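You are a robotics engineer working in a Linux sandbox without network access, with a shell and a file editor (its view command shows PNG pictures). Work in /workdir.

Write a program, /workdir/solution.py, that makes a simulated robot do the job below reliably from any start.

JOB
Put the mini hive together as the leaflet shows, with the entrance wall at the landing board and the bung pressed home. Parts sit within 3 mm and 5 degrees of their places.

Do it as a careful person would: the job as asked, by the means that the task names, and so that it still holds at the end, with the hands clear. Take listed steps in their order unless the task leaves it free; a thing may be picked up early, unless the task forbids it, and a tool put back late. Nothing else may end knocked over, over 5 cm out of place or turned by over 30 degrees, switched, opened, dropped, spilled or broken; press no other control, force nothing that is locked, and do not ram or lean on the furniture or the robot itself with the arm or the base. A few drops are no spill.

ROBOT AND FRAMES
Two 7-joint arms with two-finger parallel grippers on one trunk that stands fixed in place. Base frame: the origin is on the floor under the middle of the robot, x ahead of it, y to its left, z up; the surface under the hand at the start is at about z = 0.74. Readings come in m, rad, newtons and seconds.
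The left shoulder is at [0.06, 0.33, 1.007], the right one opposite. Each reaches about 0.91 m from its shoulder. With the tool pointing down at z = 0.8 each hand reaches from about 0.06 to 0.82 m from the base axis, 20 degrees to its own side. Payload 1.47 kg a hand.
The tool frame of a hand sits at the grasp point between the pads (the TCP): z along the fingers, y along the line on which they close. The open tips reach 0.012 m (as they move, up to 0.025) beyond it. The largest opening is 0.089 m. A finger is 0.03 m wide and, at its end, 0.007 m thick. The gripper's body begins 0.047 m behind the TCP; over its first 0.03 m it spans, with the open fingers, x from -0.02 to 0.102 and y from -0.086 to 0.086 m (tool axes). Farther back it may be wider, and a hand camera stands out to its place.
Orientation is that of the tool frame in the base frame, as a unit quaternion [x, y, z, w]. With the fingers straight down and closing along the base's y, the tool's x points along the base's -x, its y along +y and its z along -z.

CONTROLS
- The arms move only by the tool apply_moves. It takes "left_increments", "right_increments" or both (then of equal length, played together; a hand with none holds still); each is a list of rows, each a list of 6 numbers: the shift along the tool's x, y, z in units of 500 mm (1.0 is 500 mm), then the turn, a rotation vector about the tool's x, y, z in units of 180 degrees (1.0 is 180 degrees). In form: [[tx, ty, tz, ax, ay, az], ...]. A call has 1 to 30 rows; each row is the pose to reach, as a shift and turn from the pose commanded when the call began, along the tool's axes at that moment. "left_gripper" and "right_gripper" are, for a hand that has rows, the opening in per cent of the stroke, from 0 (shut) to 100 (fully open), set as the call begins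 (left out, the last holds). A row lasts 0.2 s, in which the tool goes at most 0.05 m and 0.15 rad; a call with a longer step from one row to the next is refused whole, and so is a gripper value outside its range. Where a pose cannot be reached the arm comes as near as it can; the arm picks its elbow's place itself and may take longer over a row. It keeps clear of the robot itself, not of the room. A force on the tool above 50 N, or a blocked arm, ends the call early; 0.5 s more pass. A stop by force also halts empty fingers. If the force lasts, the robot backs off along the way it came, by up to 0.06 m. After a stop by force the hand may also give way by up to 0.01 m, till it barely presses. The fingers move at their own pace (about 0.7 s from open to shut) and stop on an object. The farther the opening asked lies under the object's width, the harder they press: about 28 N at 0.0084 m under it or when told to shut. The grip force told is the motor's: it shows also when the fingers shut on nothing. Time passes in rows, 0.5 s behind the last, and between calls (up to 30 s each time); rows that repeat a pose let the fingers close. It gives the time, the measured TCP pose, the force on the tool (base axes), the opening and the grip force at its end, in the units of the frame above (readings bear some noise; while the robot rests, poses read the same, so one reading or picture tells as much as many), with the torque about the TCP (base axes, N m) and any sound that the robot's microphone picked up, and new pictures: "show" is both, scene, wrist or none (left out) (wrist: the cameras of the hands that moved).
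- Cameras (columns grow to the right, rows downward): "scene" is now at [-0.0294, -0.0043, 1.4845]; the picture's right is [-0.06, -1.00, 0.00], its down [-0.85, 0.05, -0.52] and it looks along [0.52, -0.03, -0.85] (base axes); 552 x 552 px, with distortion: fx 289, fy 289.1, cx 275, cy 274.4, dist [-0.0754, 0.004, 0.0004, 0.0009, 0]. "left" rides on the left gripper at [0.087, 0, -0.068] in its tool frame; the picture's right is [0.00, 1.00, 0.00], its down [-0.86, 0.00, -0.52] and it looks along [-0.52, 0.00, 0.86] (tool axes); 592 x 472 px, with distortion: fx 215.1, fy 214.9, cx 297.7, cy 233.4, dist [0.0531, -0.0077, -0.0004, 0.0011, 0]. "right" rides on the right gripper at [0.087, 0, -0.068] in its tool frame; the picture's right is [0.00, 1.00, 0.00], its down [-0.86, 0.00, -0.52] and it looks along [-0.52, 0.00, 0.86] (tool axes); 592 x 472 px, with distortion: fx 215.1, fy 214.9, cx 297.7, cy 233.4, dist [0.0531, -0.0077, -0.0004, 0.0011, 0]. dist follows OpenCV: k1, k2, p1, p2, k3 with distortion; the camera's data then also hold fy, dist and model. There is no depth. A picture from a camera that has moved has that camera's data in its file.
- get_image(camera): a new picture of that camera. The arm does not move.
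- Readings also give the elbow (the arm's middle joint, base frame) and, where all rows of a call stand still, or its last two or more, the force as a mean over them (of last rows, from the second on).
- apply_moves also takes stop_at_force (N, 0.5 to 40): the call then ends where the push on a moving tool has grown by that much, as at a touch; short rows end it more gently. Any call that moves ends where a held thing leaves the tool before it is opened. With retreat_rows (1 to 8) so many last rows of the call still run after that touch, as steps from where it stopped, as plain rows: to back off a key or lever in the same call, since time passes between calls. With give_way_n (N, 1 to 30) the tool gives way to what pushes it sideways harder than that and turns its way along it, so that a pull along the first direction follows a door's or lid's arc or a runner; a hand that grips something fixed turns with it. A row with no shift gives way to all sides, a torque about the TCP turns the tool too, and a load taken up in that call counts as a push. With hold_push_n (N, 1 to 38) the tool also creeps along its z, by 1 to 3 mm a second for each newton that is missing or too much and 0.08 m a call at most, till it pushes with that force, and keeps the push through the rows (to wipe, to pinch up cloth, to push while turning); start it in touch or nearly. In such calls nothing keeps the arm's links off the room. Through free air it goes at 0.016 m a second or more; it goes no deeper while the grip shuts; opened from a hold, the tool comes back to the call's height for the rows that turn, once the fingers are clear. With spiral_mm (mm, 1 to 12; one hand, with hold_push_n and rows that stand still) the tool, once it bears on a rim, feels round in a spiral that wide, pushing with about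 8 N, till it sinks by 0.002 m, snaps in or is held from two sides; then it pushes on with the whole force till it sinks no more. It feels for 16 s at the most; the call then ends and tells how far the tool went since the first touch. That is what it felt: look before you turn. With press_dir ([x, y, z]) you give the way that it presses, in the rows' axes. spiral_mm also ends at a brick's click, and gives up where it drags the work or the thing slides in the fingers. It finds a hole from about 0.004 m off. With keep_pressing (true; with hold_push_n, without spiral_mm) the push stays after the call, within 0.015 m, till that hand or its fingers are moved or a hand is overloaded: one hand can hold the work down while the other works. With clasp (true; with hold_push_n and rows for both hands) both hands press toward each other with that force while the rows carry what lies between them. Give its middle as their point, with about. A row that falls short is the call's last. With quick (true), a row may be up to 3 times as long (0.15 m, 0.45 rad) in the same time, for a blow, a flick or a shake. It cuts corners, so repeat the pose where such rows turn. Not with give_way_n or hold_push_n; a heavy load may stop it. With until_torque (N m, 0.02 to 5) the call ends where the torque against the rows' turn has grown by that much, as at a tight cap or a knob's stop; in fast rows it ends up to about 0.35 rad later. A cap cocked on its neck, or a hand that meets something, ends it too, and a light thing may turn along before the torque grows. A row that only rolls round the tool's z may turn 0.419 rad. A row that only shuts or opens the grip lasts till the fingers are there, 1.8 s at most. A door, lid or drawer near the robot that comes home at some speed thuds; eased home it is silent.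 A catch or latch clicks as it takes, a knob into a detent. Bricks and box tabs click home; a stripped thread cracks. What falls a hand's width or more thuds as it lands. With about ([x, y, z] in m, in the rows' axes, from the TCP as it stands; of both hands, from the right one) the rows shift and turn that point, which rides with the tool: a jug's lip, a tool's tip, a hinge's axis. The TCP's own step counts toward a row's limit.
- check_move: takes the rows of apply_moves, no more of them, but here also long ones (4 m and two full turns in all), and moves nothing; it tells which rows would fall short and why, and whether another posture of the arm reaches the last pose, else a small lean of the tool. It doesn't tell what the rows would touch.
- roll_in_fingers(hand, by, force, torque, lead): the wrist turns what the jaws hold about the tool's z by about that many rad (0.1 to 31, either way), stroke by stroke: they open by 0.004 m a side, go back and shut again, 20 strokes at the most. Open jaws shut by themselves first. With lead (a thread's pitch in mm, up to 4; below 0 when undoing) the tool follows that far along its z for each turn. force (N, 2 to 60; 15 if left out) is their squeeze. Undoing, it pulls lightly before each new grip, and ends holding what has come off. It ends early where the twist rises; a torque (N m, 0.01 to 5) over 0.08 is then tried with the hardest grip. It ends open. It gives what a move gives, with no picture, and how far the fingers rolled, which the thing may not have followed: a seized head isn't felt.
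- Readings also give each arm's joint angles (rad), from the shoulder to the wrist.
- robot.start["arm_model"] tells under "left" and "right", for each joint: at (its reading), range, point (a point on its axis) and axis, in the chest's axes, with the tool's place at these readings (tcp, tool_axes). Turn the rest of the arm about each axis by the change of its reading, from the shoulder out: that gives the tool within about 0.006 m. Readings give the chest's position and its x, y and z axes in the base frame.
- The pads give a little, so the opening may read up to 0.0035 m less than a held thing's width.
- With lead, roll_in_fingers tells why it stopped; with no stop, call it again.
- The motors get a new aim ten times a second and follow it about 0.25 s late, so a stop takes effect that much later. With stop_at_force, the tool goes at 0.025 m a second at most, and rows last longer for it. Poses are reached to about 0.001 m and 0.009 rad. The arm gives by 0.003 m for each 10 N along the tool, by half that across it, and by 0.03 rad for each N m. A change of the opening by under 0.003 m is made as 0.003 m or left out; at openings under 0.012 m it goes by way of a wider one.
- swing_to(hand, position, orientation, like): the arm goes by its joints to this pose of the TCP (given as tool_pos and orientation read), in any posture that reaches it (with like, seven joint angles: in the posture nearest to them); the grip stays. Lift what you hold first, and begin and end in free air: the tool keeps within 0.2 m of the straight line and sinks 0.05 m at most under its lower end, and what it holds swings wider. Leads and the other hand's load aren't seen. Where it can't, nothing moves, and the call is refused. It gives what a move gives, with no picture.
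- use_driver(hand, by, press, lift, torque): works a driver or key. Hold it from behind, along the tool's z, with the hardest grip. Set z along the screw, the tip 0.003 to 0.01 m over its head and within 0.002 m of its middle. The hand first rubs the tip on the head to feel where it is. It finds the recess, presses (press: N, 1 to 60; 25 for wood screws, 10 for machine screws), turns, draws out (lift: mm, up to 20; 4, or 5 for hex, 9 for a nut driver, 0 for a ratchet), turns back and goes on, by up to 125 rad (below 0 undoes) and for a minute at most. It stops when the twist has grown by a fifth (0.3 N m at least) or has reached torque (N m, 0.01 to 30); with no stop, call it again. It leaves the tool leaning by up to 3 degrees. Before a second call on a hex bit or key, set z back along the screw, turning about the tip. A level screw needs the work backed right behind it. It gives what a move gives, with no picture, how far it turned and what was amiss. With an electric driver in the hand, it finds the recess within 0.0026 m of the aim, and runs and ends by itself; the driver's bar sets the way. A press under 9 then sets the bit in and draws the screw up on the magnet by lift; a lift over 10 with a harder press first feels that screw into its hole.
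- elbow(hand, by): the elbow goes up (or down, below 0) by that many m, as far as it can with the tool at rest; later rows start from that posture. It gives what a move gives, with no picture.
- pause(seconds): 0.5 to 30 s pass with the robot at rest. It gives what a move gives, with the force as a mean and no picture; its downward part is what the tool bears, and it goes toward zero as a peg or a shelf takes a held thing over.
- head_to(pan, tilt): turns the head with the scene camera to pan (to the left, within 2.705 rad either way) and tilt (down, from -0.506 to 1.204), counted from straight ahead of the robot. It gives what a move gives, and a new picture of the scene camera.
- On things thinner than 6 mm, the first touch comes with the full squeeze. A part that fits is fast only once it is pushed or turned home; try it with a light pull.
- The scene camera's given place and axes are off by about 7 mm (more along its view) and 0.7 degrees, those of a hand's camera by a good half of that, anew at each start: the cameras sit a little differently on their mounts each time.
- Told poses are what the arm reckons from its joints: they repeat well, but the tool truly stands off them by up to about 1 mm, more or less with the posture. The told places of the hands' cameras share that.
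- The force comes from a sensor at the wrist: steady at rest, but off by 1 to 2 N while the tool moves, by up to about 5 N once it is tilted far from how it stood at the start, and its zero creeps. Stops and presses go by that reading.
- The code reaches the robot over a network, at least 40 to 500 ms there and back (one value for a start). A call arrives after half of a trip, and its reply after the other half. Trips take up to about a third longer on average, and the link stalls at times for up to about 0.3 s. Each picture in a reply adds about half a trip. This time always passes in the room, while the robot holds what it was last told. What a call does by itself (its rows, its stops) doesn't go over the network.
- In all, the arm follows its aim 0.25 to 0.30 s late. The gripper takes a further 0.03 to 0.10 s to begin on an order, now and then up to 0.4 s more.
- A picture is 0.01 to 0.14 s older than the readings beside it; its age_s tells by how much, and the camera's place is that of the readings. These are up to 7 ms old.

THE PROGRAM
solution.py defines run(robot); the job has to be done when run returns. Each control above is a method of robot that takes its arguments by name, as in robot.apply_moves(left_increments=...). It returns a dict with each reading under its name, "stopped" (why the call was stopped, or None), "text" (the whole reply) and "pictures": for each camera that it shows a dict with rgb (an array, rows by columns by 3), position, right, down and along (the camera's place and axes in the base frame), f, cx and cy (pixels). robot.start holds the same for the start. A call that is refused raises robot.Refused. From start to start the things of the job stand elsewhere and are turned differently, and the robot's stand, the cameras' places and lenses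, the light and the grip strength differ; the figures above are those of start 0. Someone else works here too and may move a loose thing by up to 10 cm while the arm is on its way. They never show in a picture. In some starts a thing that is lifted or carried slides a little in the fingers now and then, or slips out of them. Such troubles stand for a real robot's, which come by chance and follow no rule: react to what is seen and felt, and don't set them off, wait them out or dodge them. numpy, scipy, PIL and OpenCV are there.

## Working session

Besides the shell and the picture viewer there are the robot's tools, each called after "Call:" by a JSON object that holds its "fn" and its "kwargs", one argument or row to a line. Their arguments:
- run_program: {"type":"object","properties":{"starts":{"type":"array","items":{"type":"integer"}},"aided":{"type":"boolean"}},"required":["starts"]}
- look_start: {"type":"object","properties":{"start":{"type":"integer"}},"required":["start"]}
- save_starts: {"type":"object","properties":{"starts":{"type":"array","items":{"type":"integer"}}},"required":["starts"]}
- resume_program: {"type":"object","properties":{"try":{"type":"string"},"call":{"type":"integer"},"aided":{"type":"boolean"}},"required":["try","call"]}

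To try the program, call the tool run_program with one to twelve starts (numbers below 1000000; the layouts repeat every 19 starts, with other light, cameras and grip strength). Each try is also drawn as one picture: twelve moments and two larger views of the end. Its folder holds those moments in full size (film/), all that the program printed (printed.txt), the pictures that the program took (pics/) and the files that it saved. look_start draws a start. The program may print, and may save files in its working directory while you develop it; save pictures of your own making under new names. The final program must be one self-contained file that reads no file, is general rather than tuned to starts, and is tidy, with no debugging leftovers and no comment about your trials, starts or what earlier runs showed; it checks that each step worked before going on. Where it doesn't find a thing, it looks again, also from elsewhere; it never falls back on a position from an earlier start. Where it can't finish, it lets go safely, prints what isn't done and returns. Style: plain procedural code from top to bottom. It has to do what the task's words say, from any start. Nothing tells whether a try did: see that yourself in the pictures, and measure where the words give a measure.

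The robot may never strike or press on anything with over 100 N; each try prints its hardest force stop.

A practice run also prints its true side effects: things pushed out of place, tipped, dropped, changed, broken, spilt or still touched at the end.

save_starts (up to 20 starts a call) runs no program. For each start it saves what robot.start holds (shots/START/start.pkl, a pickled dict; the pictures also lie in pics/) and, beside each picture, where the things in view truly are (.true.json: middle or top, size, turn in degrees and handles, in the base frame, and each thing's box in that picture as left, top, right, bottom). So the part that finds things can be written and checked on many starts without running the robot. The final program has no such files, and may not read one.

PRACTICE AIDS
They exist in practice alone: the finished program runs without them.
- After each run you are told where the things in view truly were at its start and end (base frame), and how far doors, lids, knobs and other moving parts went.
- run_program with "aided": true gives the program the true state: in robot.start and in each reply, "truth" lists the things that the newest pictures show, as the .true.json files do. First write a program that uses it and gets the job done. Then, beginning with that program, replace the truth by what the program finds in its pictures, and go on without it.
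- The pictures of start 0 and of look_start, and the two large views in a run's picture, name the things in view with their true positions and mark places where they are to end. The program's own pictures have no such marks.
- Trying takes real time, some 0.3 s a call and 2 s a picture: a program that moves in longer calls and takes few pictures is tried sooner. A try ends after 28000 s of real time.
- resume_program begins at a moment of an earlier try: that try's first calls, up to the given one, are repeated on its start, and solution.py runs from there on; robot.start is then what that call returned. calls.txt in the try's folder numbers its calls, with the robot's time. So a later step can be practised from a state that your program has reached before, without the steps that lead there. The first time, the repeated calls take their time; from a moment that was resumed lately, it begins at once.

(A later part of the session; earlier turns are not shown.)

```bash
cd /workdir; cat src/c_vision.py src/d_search.py
```

```text
# ---------------------------------------------------------------- seeing

def new_view(picture, camera, blockers=()):
    """A picture without distortion, with its camera's told pose and the solids that ride before it."""
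    height, width = picture["rgb"].shape[:2]
    lens = np.array([[picture["f"], 0, picture["cx"]], [0, picture.get("fy", picture["f"]), picture["cy"]], [0, 0, 1]])
    bend = np.array(picture.get("dist", np.zeros(5)), float)
    cols, rows = cv2.initUndistortRectifyMap(lens, bend, None, lens, (width, height), cv2.CV_32FC1)
    image = cv2.remap(picture["rgb"].astype(np.float32), cols, rows, cv2.INTER_CUBIC, borderMode=cv2.BORDER_REPLICATE)
    told = shift(*picture["position"])
    told[:3, :3] = Rotation.from_matrix(np.array([picture["right"], picture["down"], picture["along"]]).T).as_matrix()
    return {"image": image.clip(0, 255), "inside": (cols > 2) & (cols < width - 3) & (rows > 2) & (rows < height - 3),
            "lens": lens, "told": told, "camera": camera, "own": np.eye(4), "blockers": list(blockers)}


def eye_of(world, view):
    return view["told"] @ world["mount"][view["camera"]] @ view["own"]


def project(view, eye, points):
    ahead = (points - eye[:3, 3]) @ eye[:3, :3]
    depth = np.where(ahead[..., 2:] > 0.01, ahead[..., 2:], 1e-6)
    return ahead[..., :2] / depth * view["lens"].diagonal()[:2] + view["lens"][:2, 2]


def in_picture(view, pixels):
    height, width = view["inside"].shape
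    cols = np.rint(pixels[..., 0].clip(0, width - 1)).astype(int)
    rows = np.rint(pixels[..., 1].clip(0, height - 1)).astype(int)
    return view["inside"][rows, cols] & (cols > 0) & (cols < width - 1) & (rows > 0) & (rows < height - 1)


def hidden(origin, points, bodies):
    """Which points lie behind one of the bodies, each given as (solids, pose)."""
    out = np.zeros(len(points), bool)
    for solids, pose in bodies:
        back = np.linalg.inv(pose)
        start, ends = placed(back, origin), placed(back, points)
        for body in solids:
            before = body["planes"][:, :3] @ start + body["planes"][:, 3]
            change = body["planes"][:, :3] @ (ends - start).T
            change[abs(change) < 1e-12] = 1e-12
            crossing = -before[:, None] / change
            enter = np.where(change < 0, crossing, 0).max(0)
            leave = np.where(change > 0, crossing, 1).min(0)
            out |= enter < leave
    return out


def bodies_of(world, leave_out=()):
    return [(t["shape"]["solids"], t["pose"]) for name, t in world["things"].items() if name not in leave_out]


def seen_edges(world, view, name, anywhere=False):
    """The points of a thing's edges that this view shows, in its own frame, and the edges' directions.

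    With anywhere, the picture's border and the fingers before the camera do not count.
    """
    thing, eye = world["things"][name], eye_of(world, view)
    pose, edges = thing["pose"], thing["shape"]["edges"]
    sight = unit(placed(np.linalg.inv(pose), eye[:3, 3]) - edges[:, 0])
    first, second = (edges[:, 2] * sight).sum(1), (edges[:, 3] * sight).sum(1)
    bend = (edges[:, 2] * edges[:, 3]).sum(1)
    shows = (np.maximum(first, second) > 0) & ((bend < 0.9) | (bend > 0.9999) | (first * second < 0))
    edges = edges[shows & (anywhere | in_picture(view, project(view, eye, placed(pose, edges[:, 0]))))]
    outward = unit(edges[:, 2] + edges[:, 3])
    points = placed(pose, edges[:, 0] + 0.4 * MM * outward)
    edges = edges[~hidden(eye[:3, 3], points, bodies_of(world) + ([] if anywhere else view["blockers"]))]
    return edges[:, 0], edges[:, 1]


def edge_pixels(view, eye, pose, points, directions):
    """Where edge points fall in the picture, and the edges' normals there."""
    pixels = project(view, eye, placed(pose, points))
    along = project(view, eye, placed(pose, points + MM * directions)) - pixels
    length = np.linalg.norm(along, axis=-1)
    along = unit(along)
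    return pixels, np.stack([-along[..., 1], along[..., 0]], -1), length


def find_steps(view, pixels, normals, reach):
    """Steps of colour across each edge point: the offsets in pixels and strengths of the four best."""
    offsets = np.arange(-reach - 1.5, reach + 1.6, 0.5)
    along = np.stack([normals[:, 1], -normals[:, 0]], -1)
    profile = 0
    for k in (-2, -1, 0, 1, 2):
        at = (pixels[:, None] + k * along[:, None] + offsets[None, :, None] * normals[:, None]).astype(np.float32)
        profile = profile + cv2.remap(view["image"], at[..., 0], at[..., 1], cv2.INTER_CUBIC) / 5
    slope = np.linalg.norm(profile[:, 4:] + profile[:, 3:-1] - profile[:, 1:-3] - profile[:, :-4], axis=2) / 3
    left, mid, right = slope[:, :-2], slope[:, 1:-1], slope[:, 2:]
    strength = np.where((mid > left) & (mid >= right), mid, 0)
    where = offsets[3:-3] + 0.25 * (left - right) / np.minimum(left - 2 * mid + right, -1e-6)
    best = np.argsort(-strength, axis=1)[:, :4]
    return np.take_along_axis(where, best, 1), np.take_along_axis(strength, best, 1)


def measure(world, view, name, reach):
    """Match a thing's edges with steps of colour within reach pixels."""
    points, directions = seen_edges(world, view, name)
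    pixels, normals, length = edge_pixels(view, eye_of(world, view), world["things"][name]["pose"], points, directions)
    keep = length > 0.25
    if keep.sum() < 5:
        return None
    offsets, strength = find_steps(view, pixels[keep], normals[keep], reach)
    trust = np.clip((strength - 1.5) / 6, 0, 1) * np.sqrt(strength / np.maximum(strength.max(1, keepdims=True), 1e-6))
    return {"view": view, "name": name, "points": points[keep], "normals": normals[keep], "trust": trust,
            "marks": (pixels[keep] * normals[keep]).sum(1, keepdims=True) + offsets,
            "share": np.minimum(length[keep] * 2.5 / 5, 1)}


def misfit(world, match, width):
    """Per edge point: the distance in pixels to the likeliest step, its weight, and its slope in space."""
    view, eye = match["view"], eye_of(world, match["view"])
    points = placed(world["things"][match["name"]]["pose"], match["points"])
    now = (project(view, eye, points) * match["normals"]).sum(1)
    slope = np.stack([((project(view, eye, points + 1e-5 * axis) * match["normals"]).sum(1) - now) / 1e-5 for axis in (X, Y, Z)], 1)
    off = match["marks"] - now[:, None]
    weight = match["trust"] / (1 + (off / width) ** 2) ** 2
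    best = weight.argmax(1)[:, None]
    return np.take_along_axis(off, best, 1)[:, 0], np.take_along_axis(weight, best, 1)[:, 0], points, slope


def twist_slope(pose, points, slope):
    return np.c_[slope @ pose[:3, :3], np.cross(points - pose[:3, 3], slope) @ pose[:3, :3]]


def fit(world, views, doubts, reaches=(5, 3), calibrate=False):
    """Move the things named in doubts, each within its doubt, till their edges lie on the pictures'.

    With calibrate, the cameras' seats on their mounts and each view's own small error are found too.
    Returns, per thing, the share of its visible edges that the pictures bear out, and their amount.
    """
    unknowns = [(world["things"][name], "pose", firm) for name, firm in doubts.items()]
    slot = {name: k for k, name in enumerate(doubts)}
    if calibrate:
        for camera in sorted({v["camera"] for v in views}):
            slot[camera] = len(unknowns)
            unknowns.append((world["mount"], camera, doubt(5, 0.6)))
        for view in views:
            slot[id(view)] = len(unknowns)
            unknowns.append((view, "own", doubt(0.5, 0.07)))
    first = [holder[key].copy() if key == "pose" else np.eye(4) for holder, key, _ in unknowns]
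    firmness = block_diag(*[firm for _, _, firm in unknowns])
    for reach in reaches:
        matches = [m for m in (measure(world, v, name, reach) for v in views for name in doubts) if m]
        for width in np.geomspace(reach * 0.7, max(reach * 0.25, 0.7), 5):
            normal = firmness.copy()
            pull = -firmness @ np.concatenate([twist_between(a, holder[key]) for a, (holder, key, _) in zip(first, unknowns)])
            for match in matches:
                off, weight, points, slope = misfit(world, match, width)
                rows, slots = [twist_slope(world["things"][match["name"]]["pose"], points, slope)], [slot[match["name"]]]
                if calibrate:
                    rows += [-twist_slope(eye_of(world, match["view"]), points, slope)] * 2
                    slots += [slot[match["view"]["camera"]], slot[id(match["view"])]]
                rows, index = np.hstack(rows), np.concatenate([6 * k + np.arange(6) for k in slots])
                weighted = rows * (weight * match["share"] / width ** 2)[:, None]
                normal[np.ix_(index, index)] += weighted.T @ rows
                pull[index] += weighted.T @ off
            for (holder, key, _), step in zip(unknowns, np.linalg.solve(normal, pull).reshape(-1, 6)):
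                holder[key] = holder[key] @ twist_pose(step)
    found, total = dict.fromkeys(doubts, 0.0), dict.fromkeys(doubts, 0.0)
    for match in matches:
        found[match["name"]] += misfit(world, match, 1.5)[1] @ match["share"]
        total[match["name"]] += match["share"].sum()
    return {name: (found[name] / max(total[name], 1.0), total[name]) for name in doubts}


# ---------------------------------------------------------------- searching

def edge_maps(view, tolerance):
    """For eight directions: how much more clearly than usual an edge runs within tolerance pixels."""
    image = cv2.GaussianBlur(np.sqrt(view["image"] + 4), (0, 0), 0.9)
    right, down = (cv2.Sobel(image, cv2.CV_32F, dx, 1 - dx, scale=1 / 8) for dx in (1, 0))
    steps = [np.linalg.norm(right * np.cos(a) + down * np.sin(a), axis=2) for a in np.arange(8) * np.pi / 8]
    disc = cv2.getStructuringElement(cv2.MORPH_ELLIPSE, (2 * tolerance + 1,) * 2)
    maps = []
    for k in range(8):
        clear = (steps[k] - 2 * steps[k - 4]).clip(0).astype(np.float32)
        near = cv2.GaussianBlur(cv2.dilate(clear / (clear + 0.15), disc), (0, 0), 0.6 * tolerance)
        maps.append((near - cv2.blur(near, (41, 41))) * view["inside"])
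    return np.array(maps)


def grid(reach, step):
    """Shifts that fill a box of this reach along x, y and z."""
    return step * np.array(list(itertools.product(*(range(-round(r / step), round(r / step) + 1) for r in reach))))


def likely_poses(world, views, name, poses, shifts, tolerance, count):
    """Among all these poses under all these shifts, the few that the pictures' edges bear out best."""
    trial = {"mount": world["mount"], "things": {name: dict(world["things"][name])}}
    scores = np.zeros((len(poses), len(shifts)))
    for view in views:
        maps, eye = edge_maps(view, tolerance), eye_of(world, view)
        for k, pose in enumerate(poses):
            trial["things"][name]["pose"] = pose
            points, directions = seen_edges(trial, view, name, anywhere=True)
            thinned = np.linspace(0, len(points) - 1, min(len(points), 120)).astype(int)
            points, directions = points[thinned], directions[thinned]
            _, normals, length = edge_pixels(view, eye, pose, points, directions)
            turned = np.rint(np.arctan2(normals[:, 1], normals[:, 0]) * 8 / np.pi).astype(int) % 8
            to_pixels = eye[:3, :3] @ view["lens"].T
            at = ((placed(pose, points) - eye[:3, 3]) @ to_pixels).T.astype(np.float32)[:, None]
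            cols, rows, depth = at + (shifts @ to_pixels).T.astype(np.float32)[..., None]
            depth = depth.clip(1e-4)
            cols = (cols / depth + 0.5).clip(0, maps.shape[2] - 1).astype(np.int32)
            rows = (rows / depth + 0.5).clip(0, maps.shape[1] - 1).astype(np.int32)
            scores[k] += maps[turned, rows, cols] @ length.clip(0, 2) / max(length.clip(0, 2).sum(), 1e-6)
    best = []
    for flat in np.argsort(-scores, axis=None)[:400]:
        k, m = np.unravel_index(flat, scores.shape)
        pose = shift(*shifts[m]) @ poses[k]
        if all((abs(twist_between(other, pose)) > np.repeat((0.012, 0.25), 3)).any() for other in best):
            best.append(pose)
        if len(best) == count:
            break
    return best


def search(world, views, name, poses, shifts, firm, tolerance=2, count=4):
    """Put a thing at the pose that fits the pictures best; returns how well it fits, as fit does."""
    thing, results = world["things"][name], []
    for pose in likely_poses(world, views, name, poses, shifts, tolerance, count):
        thing["pose"] = pose
        results.append((fit(world, views, {name: firm}, (2 * tolerance + 1, 3))[name], thing["pose"]))
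    rating, thing["pose"] = max(results, key=lambda r: r[0][0] * r[0][1] / (r[0][1] + 15))
    return rating


def packed_kit():
    """The work board with the hive floor and the parts in their holders, as one shape."""
    members = [(SHAPES["board"], np.eye(4)), (SHAPES["hive floor"], JIG)]
    members += [(SHAPES[kind], shift(*np.array(holder) * MM)) for kind, holder, _ in PARTS.values() if holder]
    solids = [solid(placed(pose, s["corners"]) / MM) for member, pose in members for s in member["solids"]]
    edges = np.concatenate([member["edges"] + np.outer((1, 0, 0, 0), pose[:3, 3]) for member, pose in members])
    return {"solids": solids, "edges": edges}
```

```bash
cd /workdir; cat src/e_plan.py src/f_motion.py
```

```text
# ---------------------------------------------------------------- planning

HANDS = ("left", "right")
SIDE = {"left": 1, "right": -1}

# Space that the arms keep out of, in the work board's frame: the table, and what is beside and behind it.
ROOM = [box((-220, 600), both(520), (-80, -10)), box((-10, 600), (-560, -490), (-10, 1200)),
        box((540, 600), both(560), (-10, 1200)),
        solid([(x, y, z) for x, z in ((210, -10), (210, 120), (310, 280), (600, 280), (600, -10)) for y in both(520)])]
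# The same in the base frame: the robot's neck, and the other arm's foot and parked hand.
OWN_BODY = {hand: [box((-200, 20), both(50), (0, 1560)), box((-20, 140), (-250 * s, -410 * s), (700, 1400)),
                   box((0, 320), (-390 * s, -600 * s), (1050, 1500))] for hand, s in SIDE.items()}
KIT_SPACE = [box((-160, 180), (-410, 430), (0, 130))]
TRAVEL_HEIGHT = 0.22


def arm_chain(job, hand, angles):
    """For many postures at once: the tool's pose, and a point and the axis of every joint."""
    model = job["arms"][hand]
    frame = np.tile(job["chest"], (len(angles), 1, 1))
    points, axes = [], []
    for k, (point, axis) in enumerate(zip(np.array(model["point"]), unit(np.array(model["axis"])))):
        points.append(frame[:, :3, :3] @ point + frame[:, :3, 3])
        axes.append(frame[:, :3, :3] @ axis)
        step = np.tile(np.eye(4), (len(angles), 1, 1))
        step[:, :3, :3] = Rotation.from_rotvec(np.outer(angles[:, k] - model["at"][k], axis)).as_matrix()
        step[:, :3, 3] = point - step[:, :3, :3] @ point
        frame = frame @ step
    tool = shift(*model["tcp"])
    tool[:3, :3] = Rotation.from_matrix(np.array(model["tool_axes"]).T).as_matrix()
    return frame @ tool, np.stack(points, 1), np.stack(axes, 1)


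def pose_errors(tools, goals):
    turns = Rotation.from_matrix(goals[:, :3, :3] @ tools[:, :3, :3].transpose(0, 2, 1)).as_rotvec()
    return np.c_[goals[:, :3, 3] - tools[:, :3, 3], turns]


def follow(job, hand, angles, goals, rounds):
    """Bring postures to the goals by the least joint motion, as the arm itself does."""
    for _ in range(rounds):
        tools, points, axes = arm_chain(job, hand, angles)
        slopes = np.concatenate([np.cross(axes, tools[:, None, :3, 3] - points), axes], 2)
        square = slopes.transpose(0, 2, 1) @ slopes + 2e-5 * np.eye(6)
        step = (slopes @ np.linalg.solve(square, pose_errors(tools, goals)[..., None]))[..., 0]
        angles = angles + step / np.maximum(1, abs(step).max(1, keepdims=True) / 0.3)
    return angles


def postures_for(job, hand, goals):
    """Elbow-up postures for each goal, with the elbow swung to several sides. Also gives each one's goal."""
    swings = (-0.6, -0.2, 0.2, 0.6)
    index = np.repeat(np.arange(len(goals)), len(swings))
    model, swing = job["arms"][hand], np.tile(swings, len(goals))
    toward = goals[index, :3, 3] - 0.25 * goals[index, :3, 2] - placed(job["chest"], np.array(model["point"][0]))
    sense = np.sign(model["axis"][0][2])
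    angles = np.zeros((len(index), 7)) + (0, 0.3, 0, 1.7, 0, 1.2, 0)
    angles[:, 0], angles[:, 2] = sense * np.arctan2(toward[:, 1], toward[:, 0]) + 1.5 * swing, -1.5 * swing
    tools, _, axes = arm_chain(job, hand, angles)
    wanted = goals[index, :3, 0]
    angles[:, 6] = np.arctan2((np.cross(tools[:, :3, 0], wanted) * axes[:, 6]).sum(1), (tools[:, :3, 0] * wanted).sum(1))
    angles = follow(job, hand, angles, goals[index], 20)
    angles[:, ::2] = (angles[:, ::2] + np.pi) % (2 * np.pi) - np.pi
    return angles, index


def on_board(job, points):
    return placed(np.linalg.inv(job["world"]["things"]["board"]["pose"]), points)


def room_gap(job, hand, points):
    return np.minimum(gap_to(ROOM, on_board(job, points)), gap_to(OWN_BODY[hand], points))


def strain(job, hand, angles, goals=None):
    """How awkward each posture is: near a joint's end, stretched, with a low elbow or close to the room.

    With goals, the tool has to be there; without, it has to be well above the kit.
    """
    tools, points, axes = arm_chain(job, hand, angles)
    ranges = np.array(job["arms"][hand]["range"])
    play = np.minimum(angles - ranges[:, 0], ranges[:, 1] - angles).min(1)
    elbow, wrist = points[:, 3], points[:, 5]
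    bend = wrist + axes[:, 4] * ((elbow - wrist) * axes[:, 4]).sum(1, keepdims=True)
    links = np.stack([elbow, wrist] + [bend + k * (wrist - bend) for k in (0.1, 0.3, 0.5, 0.75)], 1)
    gap = np.minimum(room_gap(job, hand, links), gap_to(KIT_SPACE, on_board(job, links))).min(1) - 0.06
    body = np.stack([tools[:, :3] @ (x, 0, z, 1) for x, z in ((0.09, -0.08), (0, -0.1), (0, -0.17), (0, 0))], 1)
    cost = ((0.5 - play).clip(0) / 0.25) ** 2 + ((1.15 - angles[:, 3]).clip(0) / 0.2) ** 2
    cost += ((0.08 - gap).clip(0) / 0.04) ** 2 + ((points[:, 0, 2] + 0.15 - elbow[:, 2]).clip(0) / 0.1) ** 2
    barred = (play < 0.12) | (angles[:, 3] < 0.55) | (gap < 0.015) | (room_gap(job, hand, body[:, :3]).min(1) < 0.04)
    if goals is None:
        barred |= np.minimum(room_gap(job, hand, body), gap_to(KIT_SPACE, on_board(job, body))).min(1) < 0.05
    else:
        barred |= abs(pose_errors(tools, goals)).max(1) > 0.002
    return np.where(barred, np.inf, cost)


def between(a, b, part):
    """The poses that lie this part of the way from poses a to poses b."""
    errors, out = pose_errors(a, b) * part, a.copy()
    out[:, :3, 3] += errors[:, :3]
    out[:, :3, :3] = Rotation.from_rotvec(errors[:, 3:]).as_matrix() @ a[:, :3, :3]
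    return out


def rehearse(job, hand, angles, cost, starts, ends):
    """Follow straight legs in thought; gives the postures at their ends and the worst strain so far."""
    angles, cost, live = angles.copy(), cost.copy(), np.isfinite(cost)
    if live.any():
        count = int((abs(pose_errors(starts[live], ends[live])) / np.repeat((0.05, 0.2), 3)).max()) + 1
        for k in range(1, count + 1):
            goals = between(starts[live], ends[live], k / count)
            angles[live] = follow(job, hand, angles[live], goals, 4)
            cost[live] = np.maximum(cost[live], strain(job, hand, angles[live], goals))
    return angles, cost


def best_route(job, hand, routes, extra):
    """Of routes of tool poses with extra costs: the best one's cost, its index and its first posture.

    The posture is None where the tool can glide straight to the route's beginning.
    """
    now, count = np.array(job["reading"][hand + "_joint angles"]), len(routes)
    here = np.tile(arm_chain(job, hand, now[None])[0], (count, 1, 1))
    glided, glide_cost = rehearse(job, hand, np.tile(now, (count, 1)), np.zeros(count), here, routes[:, 0])
    swung, index = postures_for(job, hand, routes[:, 0])
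    swing_cost = strain(job, hand, swung, routes[index, 0])
    for part in np.arange(0.1, 1, 0.1):
        swing_cost[np.isinf(strain(job, hand, now + part * (swung - now)))] = np.inf
    first, cost, index = np.r_[glided, swung], np.r_[glide_cost, swing_cost], np.r_[np.arange(count), index]
    angles = first
    for leg in range(1, routes.shape[1]):
        angles, cost = rehearse(job, hand, angles, cost, routes[index, leg - 1], routes[index, leg])
    cost += np.asarray(extra)[index] + 0.15 * np.linalg.norm(first - now, axis=1) + 1.5 * (np.arange(len(first)) >= count)
    best = cost.argmin()
    return cost[best], index[best], first[best] if best >= count else None


def hand_points(opening):
    solids = gripper_solids(opening) + CAMERA_BODY
    return np.concatenate([edges_of(s, 9 * MM)[:, 0] for s in solids] + [s["corners"] for s in solids])


def hand_gaps(tools, opening, bodies):
    """How far the gripper stays from the bodies at each of these tool poses, up to 20 mm."""
    points = np.einsum("nij,pj->npi", tools[:, :3, :3], hand_points(opening)) + tools[:, None, :3, 3]
    gaps = np.full(points.shape[:2], 0.02)
    for solids, pose in bodies:
        local = placed(np.linalg.inv(pose), points)
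        corners = np.concatenate([s["corners"] for s in solids])
        near = ((local > corners.min(0) - 0.02) & (local < corners.max(0) + 0.02)).all(-1)
        gaps[near] = np.minimum(gaps[near], gap_to(solids, local[near]))
    return gaps.min(1)


def pinch(tip, across, lean, width):
    """The tool's pose with its fingertips at tip (mm), closing along across, leaning about that line."""
    fingers = Rotation.from_rotvec(across * lean).apply(-Z)
    tool = shift(*(np.array(tip) * MM - tip_reach(width) * fingers))
    tool[:3, :3] = np.array([np.cross(across, fingers), across, fingers]).T
    return tool


# kind: middles of the upper edges to take it by, the line on which the fingers close, the width
# there, how deep the fingers may go and how far from the middle they may take it (mm)
HOLDS = {
    "entrance wall": ([(4, 0, 105)], X, 18, (36, 29), (0, 25, 50)),
    "plain long wall": ([(-4, 0, 105)], X, 18, (36, 29), (0, 25, 50)),
    "short wall": ([(0, 0, 105)], Y, 10, (34, 25), (0, 15, 28)),
    "wax frame": ([(0, 0, 94)], Y, 16, (13,), (0, 12, 22)),
    "frame feeder": ([(0, 0, 94)], Y, 16, (11,), (0, 12, 22)),
    "crown board": ([(0, -50, 22), (0, 50, 22)], Y, 14, (12.5,), (0,)),
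    "hive roof": ([(0, 0, 82)], X, 16, (15,), (0,)),
}


def grips_for(kind, pose):
    """Ways to take a part that lies at this pose: (cost, tool pose in the part's frame, width)."""
    grips = []
    if kind == "entrance gate":
        for lean in np.array((16, 22, 30, 38, 46)) * DEG:
            tip = np.array([7.5 - 16 * np.cos(lean), 0, 21 + 13 * np.tan(lean) - 16 * np.sin(lean)])
            grips.append(((lean / DEG - 26) ** 2 / 100, pinch(tip, Y, -lean, 0.07), 0.07))
    elif kind == "cork bung":
        tilt = np.arccos(min(pose[2, 2], 1.0))
        if tilt < 12 * DEG:
            for k, deep in itertools.product(range(12), (11, 9, 7)):
                grips.append((0.3 * (11 - deep), pinch((19 - deep) * Z, turn(Z * k * 30 * DEG)[:3, 0], 0, 0.036), 0.036))
        else:
            level = unit(np.cross(Z, pose[2, :3]))
            for sense, lean, deep in itertools.product((-1, 1), np.linspace(0, tilt, 5), (11, 9, 7)):
                uphill = -turn(level * lean)[:3, :3] @ np.cross(level, Z)
                tip = (19 - deep + 5 * np.sin(lean)) * Z + (11 * uphill if lean else 0)
                grips.append((3 * lean ** 2 + 0.3 * (11 - deep), pinch(tip, sense * level, sense * lean, 0.036), 0.036))
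    else:
        tops, across, width, depths, offsets = HOLDS[kind]
        leans = (0, 12, -12, 24, -24, 34, -34, 43, -43, 51, -51, 58, -58, 65, -65)
        for top, lean, sense, deep, offset in itertools.product(tops, leans, (-1, 1), depths, offsets):
            back = np.sign(lean) * np.cross(across, Z)
            if lean or not offset:
                tip = np.array(top) + offset * back - (deep - 16 * np.sin(abs(lean) * DEG)) * Z
                cost = (lean / 20) ** 2 + (offset / 18) ** 2 + 0.1 * (depths[0] - deep)
                grips.append((cost, pinch(tip, sense * across, sense * lean * DEG, width * MM), width * MM))
    return grips


def seats_of(world, name):
    """Where a part belongs, and the poses in which it fits there just as well."""
    kind, _, place = PARTS[name]
    seat = world["things"]["hive floor"]["pose"] @ shift(*np.array(place) * MM)
    if kind == "cork bung":
        seat = world["things"]["crown board"]["pose"] @ shift(z=2 * MM)
        return [seat @ turn(Z * k * 30 * DEG) for k in range(12)]
    return [seat] if "wall" in kind and kind != "short wall" else [seat, seat @ turn(Z * np.pi)]


def carry_height(name):
    """The height over the board at which a part's foot clears all that is on its way."""
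    return {"entrance gate": 0.06, "cork bung": 0.169, "hive roof": 0.169}.get(name, 0.147)


def at_least(world, pose, height):
    """The pose, raised if need be to this height over the board."""
    return raised(pose, max(world["things"]["board"]["pose"][2, 3] + height - pose[2, 3], 0))


def plan_part(job, name):
    """Choose the hand, the grip and the arm's posture for taking a part and setting it in."""
    world = job["world"]
    lies, height = world["things"][name]["pose"], carry_height(name)
    grips = grips_for(PARTS[name][0], lies)
    tools, width = np.array([g[1] for g in grips]), grips[0][2]
    others = bodies_of(world, [name]) + [(ROOM, world["things"]["board"]["pose"])]
    own = [(world["things"][name]["shape"]["solids"], np.eye(4))]
    clear = np.minimum(hand_gaps(lies @ tools, min(width + 0.014, 0.086), others), hand_gaps(tools, width + 0.008, own) + 0.003)
    options = []
    for seat in seats_of(world, name):
        swivel = np.linalg.norm(twist_between(lies, seat)[3:])
        if swivel < 100 * DEG:
            gaps = np.minimum(clear, hand_gaps(seat @ tools, width, others))
            for (cost, tool, _), gap in zip(grips, gaps):
                if gap > 0.0005:
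                    route = [at_least(world, lies @ tool, TRAVEL_HEIGHT), lies @ tool, at_least(world, lies, height) @ tool,
                             at_least(world, seat, height) @ tool, seat @ tool, at_least(world, seat @ tool, TRAVEL_HEIGHT)]
                    options.append((cost + swivel ** 2 + ((0.008 - gap).clip(0) / 0.004) ** 2, tool, seat, route))
    plans = []
    for hand in HANDS if options else ():
        cost, k, posture = best_route(job, hand, np.array([o[3] for o in options]), [o[0] for o in options])
        plans.append({"cost": cost + 0.7 * (hand in job["parked"]), "hand": hand, "posture": posture, "tool": options[k][1], "width": width,
                      "swivel": np.linalg.inv(seats_of(world, name)[0]) @ options[k][2], "entry": options[k][3][0]})
    return min((p for p in plans if np.isfinite(p["cost"])), key=lambda p: p["cost"], default=None)


# ---------------------------------------------------------------- moving

class Mishap(Exception):
    """A step went wrong."""


def tool_of(job, hand):
    tool = shift(*job["reading"][hand + "_tool_pos"])
    tool[:3, :3] = Rotation.from_quat(job["reading"][hand + "_orientation"]).as_matrix()
    return tool


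def opening_of(job, hand):
    return job["reading"][hand + "_gripper_width"]


def move(job, hand, poses, **options):
    """Take the tool through these poses, a row each. Returns why it stopped early, or None."""
    for k in range(0, len(poses), 30):
        rows = [(twist_between(job["aim"][hand], p) / np.repeat((0.5, np.pi), 3)).tolist() for p in poses[k:k + 30]]
        job["reading"] = job["robot"].apply_moves(**{hand + "_increments": rows}, **options)
        stopped, tool = job["reading"]["stopped"], tool_of(job, hand)
        job["aim"][hand] = poses[k:k + 30][-1]
        if stopped and "row's line" in job["reading"]["text"]:
            job["aim"][hand] = raised(job["aim"][hand], tool[2, 3] - job["aim"][hand][2, 3])
        elif stopped or abs(twist_between(job["aim"][hand], tool)[:3]).max() > 0.006:
            job["aim"][hand], stopped = tool, stopped or "the pose is out of reach"
        if stopped:
            return stopped
    return None


def line(start, end, step, turn_step=0.12):
    """Poses along a straight line, after start and up to end."""
    errors = pose_errors(start[None], end[None])[0]
    count = int(max(np.linalg.norm(errors[:3]) / step, np.linalg.norm(errors[3:]) / turn_step) - 1e-6) + 1
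    return [between(start[None], end[None], k / count)[0] for k in range(1, count + 1)]


def glide(job, hand, goals, step=0.04, opening=None):
    """Go straight to a pose, or from one to the next of several, with nothing in the way."""
    poses, start = [], job["aim"][hand]
    for goal in np.reshape(goals, (-1, 4, 4)):
        if not np.allclose(start, goal, atol=1e-4):
            poses, start = poses + line(start, goal, step), goal
    options = {} if opening is None else {hand + "_gripper": float(np.clip(100 * opening / FULL_OPENING, 0, 100))}
    stopped = move(job, hand, poses or [start] * len(options), **options)
    if stopped:
        raise Mishap(f"the {hand} hand was stopped: {stopped}")


def set_fingers(job, hand, opening):
    glide(job, hand, [], opening=opening)


def lower(job, hand, height, step, force):
    """Go straight down to this height of the TCP, or till the hand feels that force. True at a touch."""
    aim = job["aim"][hand]
    return move(job, hand, line(aim, raised(aim, height - aim[2, 3]), step), stop_at_force=force) is not None


def settle(job, hand, goal, point, length):
    """Bring a point that rides with the tool, and a line of this length through it, exactly to their goal.

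    The arm makes no step under about 1 mm or half a degree, but each detour leaves a new small error.
    """
    aim = goal
    glide(job, hand, aim, 0.01)
    for _ in range(8):
        errors = pose_errors((tool_of(job, hand) @ shift(*point))[None], (goal @ shift(*point))[None])[0]
        wrong = abs(errors) * (1, 1, 0, 0, 0, length / 2) > (0.24 * MM, 0.24 * MM, 1, 1, 1, 0.18 * MM)
        if not wrong.any():
            break
        aim = nudged(aim, 0.5 * errors * wrong)
        glide(job, hand, [nudged(aim, np.sign(errors) * wrong * np.repeat((2.4 * MM, 1.1 * DEG), 3)), aim])


def nudged(pose, twist):
    """The pose shifted along the base's axes, and turned about them on the spot."""
    out = turn(twist[3:]) @ pose
    out[:3, 3] = pose[:3, 3] + twist[:3]
    return out


def rise(job, hand):
    glide(job, hand, at_least(job["world"], job["aim"][hand], TRAVEL_HEIGHT))


def travel(job, hand, goal, posture):
    """Go through free air: straight, or by the joints where a posture is given."""
    if posture is None:
        glide(job, hand, goal)
        return
    orientation = Rotation.from_matrix(goal[:3, :3]).as_quat()
    job["reading"] = job["robot"].swing_to(hand=hand, position=goal[:3, 3].tolist(), orientation=orientation.tolist(), like=posture.tolist())
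    job["aim"][hand] = tool_of(job, hand)
    if job["reading"]["stopped"]:
        raise Mishap(f"the {hand} arm was stopped: {job['reading']['stopped']}")


def travel_to_one_of(job, hand, goals, extra):
    """Go to the handiest of these poses, all well above the kit. False if none can be reached."""
    cost, k, posture = best_route(job, hand, np.array(goals)[:, None], extra)
    if np.isfinite(cost):
        travel(job, hand, goals[k], posture)
    return np.isfinite(cost)


def park(job, hand):
    """Bring a hand out of the other's way and out of the head camera's view."""
    if hand not in job["parked"]:
        rise(job, hand)
        spot = shift(0.22, 0.47 * SIDE[hand], 1.08) @ turn(Y * np.pi)
        if not travel_to_one_of(job, hand, [spot @ turn(Z * k * 45 * DEG) for k in range(8)], np.zeros(8)):
            raise Mishap(f"the {hand} hand finds no way to its parking place")
        job["parked"].add(hand)


def take_turn(job, hand):
    """Give the space over the board to this hand."""
    park(job, "left" if hand == "right" else "right")
    job["parked"].discard(hand)
    rise(job, hand)
```

```bash
cd /workdir; cat src/g_look.py; cat dev/spy.py; cat dev/ov.py; cat dev/T.py; ls runs/012_start2 runs/012_start2/pics | head -80
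```

```text
# ---------------------------------------------------------------- looking about

# Views for the left hand, mirrored for the right: the spot on the board, the heading and the slant.
SURVEY = ((0.03, 0.05, -30, 48), (-0.06, 0.16, 0, 10), (0.02, 0.24, 35, 31), (-0.03, 0.1, 95, 20),
          (0.05, 0.05, 60, 31), (0, 0.1, 10, 31), (0.05, 0, -60, 20))


def look(job, camera):
    fingers = [(gripper_solids(opening_of(job, camera)), tool_of(job, camera))] if camera in HANDS else []
    return new_view(job["robot"].get_image(camera=camera)["pictures"][camera], camera, fingers)


def look_at(job, hand, target, heading, slant):
    """A view of a point from about this heading and slant (degrees), or None if it is out of reach."""
    goals, extra = [], []
    for more_heading, more_slant, back in itertools.product((0, -25, 25, -50, 50), (0, -14, 14), (0, 0.05)):
        tool = turn(Z * (heading + more_heading) * DEG) @ turn(Y * (180 + CAMERA_SLANT - slant - more_slant) * DEG)
        sight = tool[:3, :3] @ turn(-Y * CAMERA_SLANT * DEG)[:3, 2]
        lens = tool[:3, :3] @ CAMERA_SPOT
        height = job["world"]["things"]["board"]["pose"][2, 3] + TRAVEL_HEIGHT + lens[2] - target[2]
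        tool[:3, 3] = target + sight * height / sight[2] - lens - back * X
        goals.append(tool)
        extra.append((more_heading / 20) ** 2 + (more_slant / 10) ** 2 + 20 * back)
    return look(job, hand) if travel_to_one_of(job, hand, goals, extra) else None


def borne_out(rating, least=0.55):
    return rating[0] > least and rating[1] > 8


def find_kit(job):
    """Find the work board roughly, with the head camera."""
    world = {"mount": job["world"]["mount"], "things": {"kit": {"shape": packed_kit()}}}
    poses = [shift(0.5, 0, TABLE_HEIGHT + 0.01) @ turn(Z * a * DEG) for a in range(-30, 31, 3)]
    view = new_view(job["reading"]["pictures"]["scene"], "scene")
    for pan, tilt in ((0, 1.0), (-0.3, 0.9), (0.3, 0.9), (0, 0.7)):
        if borne_out(search(world, [view], "kit", poses, grid((0.24, 0.36, 0), 0.008), doubt(10, (1, 1, 3))), 0.68):
            return world
        for hand in HANDS:
            glide(job, hand, shift(0.22, 0.47 * SIDE[hand], 1.08) @ turn(Y * np.pi))
        job["reading"] = job["robot"].head_to(pan=pan, tilt=tilt)
        view = look(job, "scene")
    raise Mishap("the kit is not to be seen")


def survey(job):
    """Find the kit, and from several views of it how each hand's camera sits on its mount."""
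    world, kit_world = job["world"], find_kit(job)
    kit, views = kit_world["things"]["kit"], []
    kit["pose"] = upright(kit["pose"], TABLE_HEIGHT + 0.01)
    world["things"]["board"] = {"shape": SHAPES["board"], "pose": kit["pose"]}
    for hand in ("right", "left"):
        take_turn(job, hand)
        side, seen = SIDE[hand], 0
        for x, y, heading, slant in SURVEY:
            view = seen < 4 and look_at(job, hand, placed(kit["pose"], np.array([x, y * side, 0.05])), heading * side, slant)
            if not view:
                continue
            known, reach = kit["pose"], 0.02 if views else 0.036
            rating = search(kit_world, [view], "kit", [known @ turn(Z * a * DEG) for a in (-2, 0, 2)], grid((reach, reach, 0.016), 0.004), doubt(10, 1.5), 3, 3)
            if borne_out(rating, 0.68):
                known = known if views else kit["pose"]
                view["own"] = np.linalg.inv(view["told"]) @ known @ np.linalg.inv(kit["pose"]) @ view["told"]
                views.append(view)
                seen += 1
            kit["pose"] = known
        if seen < 3:
            raise Mishap(f"the {hand} hand's camera does not show the kit")
    fit(kit_world, views, {"kit": doubt(10, 1.5)}, (3, 3, 3), calibrate=True)
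    world["things"]["board"]["pose"] = board = upright(kit["pose"])
    world["things"]["hive floor"] = {"shape": SHAPES["hive floor"], "pose": board @ JIG}
    for name, (kind, holder, _) in PARTS.items():
        if holder:
            world["things"][name] = {"shape": SHAPES[kind], "pose": board @ shift(*np.array(holder) * MM)}
    for name in ("hive roof", "crown board", "cork bung"):
        world["things"][name] = {"shape": SHAPES[name], "pose": board}
        if not locate(world, views[1::2], name, board, (0.24, 0.5, 0)):
            find_again(job, name)


def locate(world, views, name, spot, reach):
    """Search the pictures for a part that lies loose within reach of a spot."""
    rest = upright(spot, world["things"]["board"]["pose"][2, 3])
    if name == "cork bung":
        poses = [rest, raised(rest, -0.01)]
        poses += [raised(rest, 0.006) @ turn(Z * a * DEG) @ turn(Y * tilt * DEG) @ shift(z=-0.0095)
                  for tilt in (25, 50, 80) for a in range(0, 360, 45)]
        step, firm = 0.005, doubt(8, (20, 20, 1), shift(z=0.01))
    else:
        poses = [rest @ turn(Z * a * DEG) for a in range(0, 360 if len(seats_of(world, name)) == 1 else 180, 5)]
        step, firm = 0.008, doubt((8, 8, 3), (2, 2, 5))
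    shifts, size = grid(reach, step), world["things"][name]["shape"]["high"][:2].min()
    for solids, pose in bodies_of(world, ("board", name)):
        shifts = shifts[gap_to(solids, placed(np.linalg.inv(pose), rest[:3, 3] + 5 * MM * Z + shifts)) > size - 0.01]
    return borne_out(search(world, views, name, poses, shifts, firm, 3))


def find_again(job, name):
    """Look for a part from several sides: around where it was, then all over the board."""
    world = job["world"]
    board, last = world["things"]["board"]["pose"], world["things"][name]["pose"]
    for spot, reach in [(last, 0.13)] + [(board @ shift(y=y), 0.24) for y in (-0.28, 0, 0.28)]:
        hand = "left" if spot[1, 3] > 0 else "right"
        take_turn(job, hand)
        set_fingers(job, hand, FULL_OPENING)
        views = [look_at(job, hand, spot[:3, 3], heading, slant) for heading, slant in ((0, 12), (-50, 28), (50, 28))]
        if locate(world, [v for v in views if v], name, spot, (reach, reach, 0)):
            return
    world["things"][name]["pose"] = last
    raise Mishap(f"the {name} is not to be seen")




# ======== DEV ONLY ========
import pickle as _pk, time as _tm, os as _os, traceback as _tb
_L = open("log.txt", "w"); _S = {"calls": 0, "job": None, "truth": None, "t": 0, "depth": 0}; _REC = []
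def _log(*a): print("%4d %5.0f" % (_S["calls"], _S["t"]), *a, file=_L, flush=True)
def _tw(a, b):
    t = twist_between(a, b); return "[%.1f %.1f %.1f | %.2f %.2f %.2f]" % (*(t[:3] / MM), *(t[3:] / DEG))
class _Spy:
    def __init__(s, r): s._r = r; s.start = r.start; s.Refused = r.Refused
    def __getattr__(s, k):
        f = getattr(s._r, k)
        def g(**kw):
            _S["calls"] += 1; r = f(**kw); _S["t"] = r.get("t", _S["t"])
            if r.get("truth"): _S["truth"] = r["truth"]
            if k == "swing_to": _log("   swing", kw["hand"])
            if r.get("stopped") and "as much as was asked" not in r["stopped"]: _log("   STOP", k, r["stopped"])
            for ln in r.get("text", "").split("\n"):
                if any(w in ln for w in ("sound", "heard", "reach", "click", "thud", "slid", "slip")): _log("   TEXT", ln[:200])
            return r
        return g
def _wrap(name, after):
    f = globals()[name]
    def g(*a, **k):
        pre = after(None, None, *a, **k) if getattr(after, "pre", 0) else None
        r = f(*a, **k); after(r, pre or {}, *a, **k); return r
    globals()[name] = g
_fit, _search, _look, _run = fit, search, look, run
def look(job, camera):
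    v = _look(job, camera); v["call"] = _S["calls"]; _S["job"] = job; return v
def _rec(world, views, names):
    _REC.append({"poses": {n: t["pose"].copy() for n, t in world["things"].items()}, "mount": dict(world["mount"]), "names": list(names),
                 "views": [{k: v.get(k) for k in ("call", "camera", "own", "blockers")} for v in views]})
def fit(world, views, doubts, *a, **k):
    b = {n: world["things"][n]["pose"] for n in doubts}; r = _fit(world, views, doubts, *a, **k)
    if not _S["depth"]:
        _rec(world, views, doubts)
        for n in doubts: _log("   fit#%d" % (len(_REC) - 1), n, "q%.2f n%d" % r[n], _tw(b[n], world["things"][n]["pose"]))
    return r
def search(world, views, name, *a, **k):
    t = _tm.time(); _S["depth"] += 1; r = _search(world, views, name, *a, **k); _S["depth"] -= 1; _rec(world, views, [name]); p = world["things"][name]["pose"]
    _log("   search#%d" % (len(_REC) - 1), name, "q%.2f n%d" % r, (p[:3, 3] * 1e3).round(1), "yaw %.1f tilt %.1f" % (np.degrees(np.arctan2(p[1, 0], p[0, 0])), np.degrees(np.arccos(min(1, p[2, 2])))), "%.1fs" % (_tm.time() - t))
    return r
def _a_lower(r, pre, job, hand, height, step, force):
    rd = job["reading"]; _log("   lower", "TOUCH" if r else "free", "left %.1f" % ((tool_of(job, hand)[2, 3] - height) / MM), "step %.0f" % (step / MM), "F", rd[hand + "_wrist_force"], "M", rd[hand + "_moment"])
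_wrap("lower", _a_lower)
def _a_fing(r, pre, job, hand, o):
    if o < 0.088: _log("   fingers %.1f -> %.1f" % (o / MM, opening_of(job, hand) / MM), "F", job["reading"][hand + "_wrist_force"])
_wrap("set_fingers", _a_fing)
def _a_plan(r, pre, job, name):
    if r is None: return _log("PLAN", name, None)
    T = job["world"]["things"][name]["pose"] @ r["tool"]
    _log("PLAN", name, r["hand"], "cost %.1f lean %.0f" % (r["cost"], np.degrees(np.arccos(np.clip(-T[2, 2], -1, 1)))), "x", T[:3, 0].round(1), "tcp", (r["tool"][:3, 3] / MM).round())
_wrap("plan_part", _a_plan)
def _a_sight(r, pre, job, name, plan):
    if "_t" not in plan: plan["_t"] = pre["t"]
    _log("   off seat", _tw(seat_of(job, name, plan), job["world"]["things"][name]["pose"]), "" if pre["t"] is plan["tool"] else "SLID " + _tw(pre["t"], plan["tool"]))
_a_sight0 = _a_sight
def _a_sight(r, pre, job, name, plan):
    return {"t": plan["tool"]} if pre is None else _a_sight0(r, pre, job, name, plan)
_a_sight.pre = 1
_M = Mishap
class Mishap(_M):
    def __init__(s, *a): _M.__init__(s, *a); _log("MISHAP", *a)
_wrap("sight", _a_sight)
def _a_home(r, pre, job, name, *a):
    _log("HOME" if r else "NOT HOME", name, _tw(seats_of(job["world"], name)[0], job["world"]["things"][name]["pose"]))
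_wrap("is_home", _a_home)
def _a_survey(r, pre, job):
    for c in HANDS: _log("mount", c, _tw(np.eye(4), job["world"]["mount"][c]))
    _log("board", _tw(np.eye(4), job["world"]["things"]["board"]["pose"]))
_wrap("survey", _a_survey)
def run(robot):
    t = _tm.time()
    try: _run(_Spy(robot))
    finally:
        _log("real %.0f s, cpu %.0f s" % (_tm.time() - t, _tm.process_time())); _pk.dump(_REC, open("rec.pkl", "wb"))
from T import *
import sys
def rec(run):
    return pickle.load(open(f'/workdir/runs/{run}/rec.pkl','rb'))
def picfile(run,call,cam):
    d=f'/workdir/runs/{run}/'
    if not call: return d+f'pics/000_{cam}.png'
    calls=[int(l.split()[0]) for l in open(d+'calls.txt') if 'get_image' in l or 'head_to' in l]
    fs=sorted((f for f in glob.glob(d+'pics/*.png') if '/000_' not in f),key=lambda f:int(f.split('/')[-1].split('_')[0]))
    return fs[calls.index(call)]
def getw(run,k,R=None):
    r=(R or rec(run))[k]; w={'mount':r['mount'],'things':{}}
    for n,p in r['poses'].items(): w['things'][n]={'shape':packed_kit() if n=='kit' else SHAPES[PARTS[n][0] if n in PARTS else n],'pose':p}
    vs=[]
    for x in r['views']:
        v=V(picfile(run,x['call'],x['camera'])); v['own']=x['own']; v['blockers']=x['blockers']; vs.append(v)
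    return w,vs,r['names']
if __name__=='__main__':
    run=sys.argv[1]; R=rec(run); ims=[]; ks=sys.argv[2:]
    for k in ks:
        k,_,i=k.partition('.'); w,vs,names=getw(run,int(k),R)
        if 'hive floor' in w['things'] and 'hive floor' not in names: names=names+['hive floor']
        ims.append(overlay(w,vs[int(i or 0)],names,s=2 if len(ks)<5 else 1))
    sheet(ims,2 if len(ks)<5 else 3)
import glob,json,sys,pickle,time
import numpy as np
exec(''.join(open(f).read() for f in sorted(glob.glob('/workdir/src/*.py'))))
from cam import load
from PIL import Image, ImageDraw
np.set_printoptions(precision=2,suppress=True,linewidth=170)
CAMT=np.eye(4); CAMT[:3,:3]=np.array([[0,1,0],[-0.8557,0,-0.5175],[-0.5175,0,0.8557]]).T; CAMT[:3,3]=0.087,0,-0.068
def V(path,opening=0.0888):
    cam=path.split('_')[-1][:-4]; v=new_view(load(path),cam); v['path']=path
    if cam!='scene': v['blockers']=[(gripper_solids(opening),v['told']@np.linalg.inv(CAMT))]
    return v
def W0(start):
    t={x['name']:x for x in json.load(open(f'/workdir/shots/{start%19}/pics/000_scene.true.json'))['things']}
    b=shift(*t['mini hive work board']['centre'][:2],0.75)
    th={'board':b,'hive floor':b@JIG}
    w={'things':{k:{'shape':SHAPES[k],'pose':p} for k,p in th.items()},'mount':{c:np.eye(4) for c in ('left','right','scene')},'truth':t}
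    for n,(kind,h,_) in PARTS.items():
        p=b@shift(h[0]*MM,h[1]*MM,0) if h else shift(*t[n]['centre'][:2],t[n]['foot_top_z'][0])@turn(Z*(t[n]['yaw']+90)*DEG)
        w['things'][n]={'shape':SHAPES[kind],'pose':p}
    return w
def overlay(w,v,names=None,s=2,crop=None,gamma=0.7,flip=True):
    im=(255*(v['image']/255)**gamma).astype(np.uint8); H,Wd=im.shape[:2]
    I=Image.fromarray(im).resize((Wd*s,H*s),Image.BICUBIC); d=ImageDraw.Draw(I)
    for n in names or w['things']:
        m=measure(w,v,n,3)
        if not m: continue
        off,wt,P,_=misfit(w,m,1.5); uv=(project(v,eye_of(w,v),P)+0.5)*s-0.5
        for (x,y),k in zip(uv,wt): d.rectangle([x-0.5,y-0.5,x+0.5,y+0.5],fill=(0,255,255) if k>0.4 else (255,0,0))
    if crop: I=I.crop([c*s for c in crop])
    return I.rotate(180) if flip and v['camera']!='scene' else I
def sheet(ims,cols,out='/tmp/a.png'):
    w=max(i.width for i in ims);h=max(i.height for i in ims)
    Wd=Image.new('RGB',(w*min(cols,len(ims)),h*((len(ims)+cols-1)//cols)))
    for i,im in enumerate(ims): Wd.paste(im,((i%cols)*w,(i//cols)*h))
    Wd.save(out)
def tw(a,b): t=twist_between(a,b); return np.r_[t[:3]/MM,t[3:]/DEG]
def rectify(w,v,pose,o,ax,ay,nx,ny,s=10,g=0.7):
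    u,t=np.meshgrid(np.arange(nx*s)/s,np.arange(ny*s)/s); P=(np.array(o)+u[...,None]*ax+t[...,None]*ay)*MM
    px=project(v,eye_of(w,v),placed(pose,P)).astype(np.float32); im=cv2.remap(v['image'],px[...,0],px[...,1],cv2.INTER_CUBIC).clip(0,255)
    I=Image.fromarray((255*(im/im.max())**g).astype(np.uint8)); d=ImageDraw.Draw(I)
    for k in range(0,nx): d.line([k*s,0,k*s,16 if k%10==0 else 9 if k%5==0 else 4],fill='red')
    for k in range(0,ny): d.line([0,k*s,16 if k%10==0 else 9 if k%5==0 else 4,k*s],fill='red')
    return I
runs/012_start2:
calls.txt
film
film.png
log.txt
pics
printed.txt
rec.pkl
solution.py

runs/012_start2/pics:
000_left.json
000_left.png
000_right.json
000_right.png
000_scene.json
000_scene.png
004_right.json
004_right.png
006_right.json
006_right.png
009_right.json
009_right.png
011_right.json
011_right.png
015_left.json
015_left.png
018_left.json
018_left.png
020_left.json
020_left.png
023_left.json
023_left.png
027_left.json
027_left.png
029_left.json
029_left.png
038_left.json
038_left.png
041_left.json
041_left.png
053_left.json
053_left.png
057_left.json
057_left.png
059_left.json
059_left.png
067_left.json
067_left.png
071_left.json
071_left.png
085_left.json
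085_left.png
089_left.json
089_left.png
091_left.json
091_left.png
099_left.json
099_left.png
103_left.json
103_left.png
119_left.json
119_left.png
123_left.json
123_left.png
125_left.json
125_left.png
133_left.json
133_left.png
136_left.json
136_left.png
152_left.json
152_left.png
157_right.json
157_right.png
159_right.json
159_right.png
167_right.json
167_right.png
170_right.json
```

```bash
cd /workdir/dev; python3 ov.py 012_start2 59 62 74 83; grep -n "gate" -A3 ../runs/012_start14/log.txt | grep -E "PLAN|lower|off seat|fingers" | cut -c1-150 | head -60; tail -3 ../runs/012_start14/log.txt
```

```text
103: 125   207 PLAN entrance gate left cost 1.7 lean 30 x [-0.9 -0.  -0.5] tcp [-16.   0.  36.]
106- 131   218    lower free left -0.2 step 5 F [0.0, -0.2, -0.2] M [0.03, -0.01, 0.03]
107- 132   220    fingers 0.0 -> 70.0 F [0.1, -0.1, -0.2]
111- 136   224    off seat [-14.7 1.0 39.4 | 0.11 5.77 0.14] SLID [4.0 -0.2 0.8 | -0.01 -5.68 0.01]
112- 138   226    lower free left 0.2 step 5 F [0.3, -0.2, -0.3] M [0.04, 0.02, 0.03]
116- 139   226    off seat [-0.5 -0.3 23.4 | -0.16 0.05 -0.31] 
117- 149   239    lower free left 0.4 step 1 F [2.3, -0.6, 1.3] M [0.0, -0.08, 0.19]
124- 154   246    off seat [0.3 -0.4 23.4 | 0.06 -0.04 0.01] 
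125- 158   252    lower free left -0.1 step 1 F [1.2, -0.2, 0.0] M [0.03, -0.04, 0.08]
132- 163   259    off seat [-0.7 -0.1 22.9 | 0.09 0.13 -0.21] 
133- 166   264    lower free left 0.5 step 1 F [0.1, -0.4, 0.8] M [0.05, -0.03, 0.16]
140- 171   271    off seat [-0.7 0.6 22.9 | 0.13 0.12 -0.17] 
141- 175   276    lower TOUCH left 6.1 step 1 F [0.4, -0.3, -0.1] M [0.06, -0.01, 0.06]
145- 177   277    off seat [-0.6 -0.4 23.4 | 0.12 -0.02 -0.23] 
146- 181   283    lower free left 0.6 step 1 F [0.1, -0.4, 0.5] M [0.06, 0.01, 0.14]
153- 186   290    off seat [-0.2 0.6 22.9 | 0.14 0.14 -0.17] 
154- 196   302    lower TOUCH left 6.3 step 1 F [0.0, 0.2, -0.2] M [0.05, 0.0, 0.04]
158- 198   302    off seat [0.6 -0.5 23.8 | 0.11 0.00 -0.00] 
159- 203   309    lower free left 1.3 step 1 F [0.9, -2.7, 0.1] M [0.01, -0.05, 0.04]
166- 208   316    off seat [-0.1 1.3 22.9 | 0.18 -0.01 -0.05] 
167- 214   324    lower TOUCH left 7.7 step 1 F [0.5, -0.3, 0.4] M [0.02, 0.0, 0.06]
171- 216   325    off seat [-1.0 -1.9 22.4 | 0.11 0.05 -0.05] 
172- 218   328    lower TOUCH left 6.7 step 1 F [0.1, 0.3, 0.0] M [0.04, 0.02, 0.04]
176- 220   329    off seat [0.5 -0.9 22.9 | 0.12 0.06 -0.01] 
177- 224   335    lower free left 0.8 step 1 F [2.8, -0.8, 0.9] M [-0.05, -0.11, 0.09]
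184- 229   342    off seat [-0.6 0.8 22.9 | 0.11 0.05 -0.21] 
185- 232   346    lower TOUCH left 7.1 step 1 F [0.4, -0.4, 0.3] M [0.05, 0.02, 0.04]
189- 234   347    off seat [1.0 -0.0 22.5 | 0.15 0.02 -0.20] 
190- 240   355    lower free left 1.0 step 1 F [3.0, -0.4, 1.0] M [0.05, -0.1, 0.03]
197- 245   362    off seat [-0.9 0.4 22.1 | 0.05 0.06 0.05] 
198- 251   370    lower TOUCH left 7.5 step 1 F [0.2, -0.2, 0.3] M [0.03, 0.0, 0.03]
202- 253   371    off seat [0.2 1.9 22.8 | 0.05 0.02 0.10] 
203- 256   375    lower TOUCH left 7.4 step 1 F [0.4, -0.2, 0.5] M [0.03, 0.0, 0.04]
 256   375    lower TOUCH left 7.4 step 1 F [0.4, -0.2, 0.5] M [0.03, 0.0, 0.04]
 257   376 MISHAP the entrance gate does not go in
 257   376 real 472 s, cpu 34 s
```

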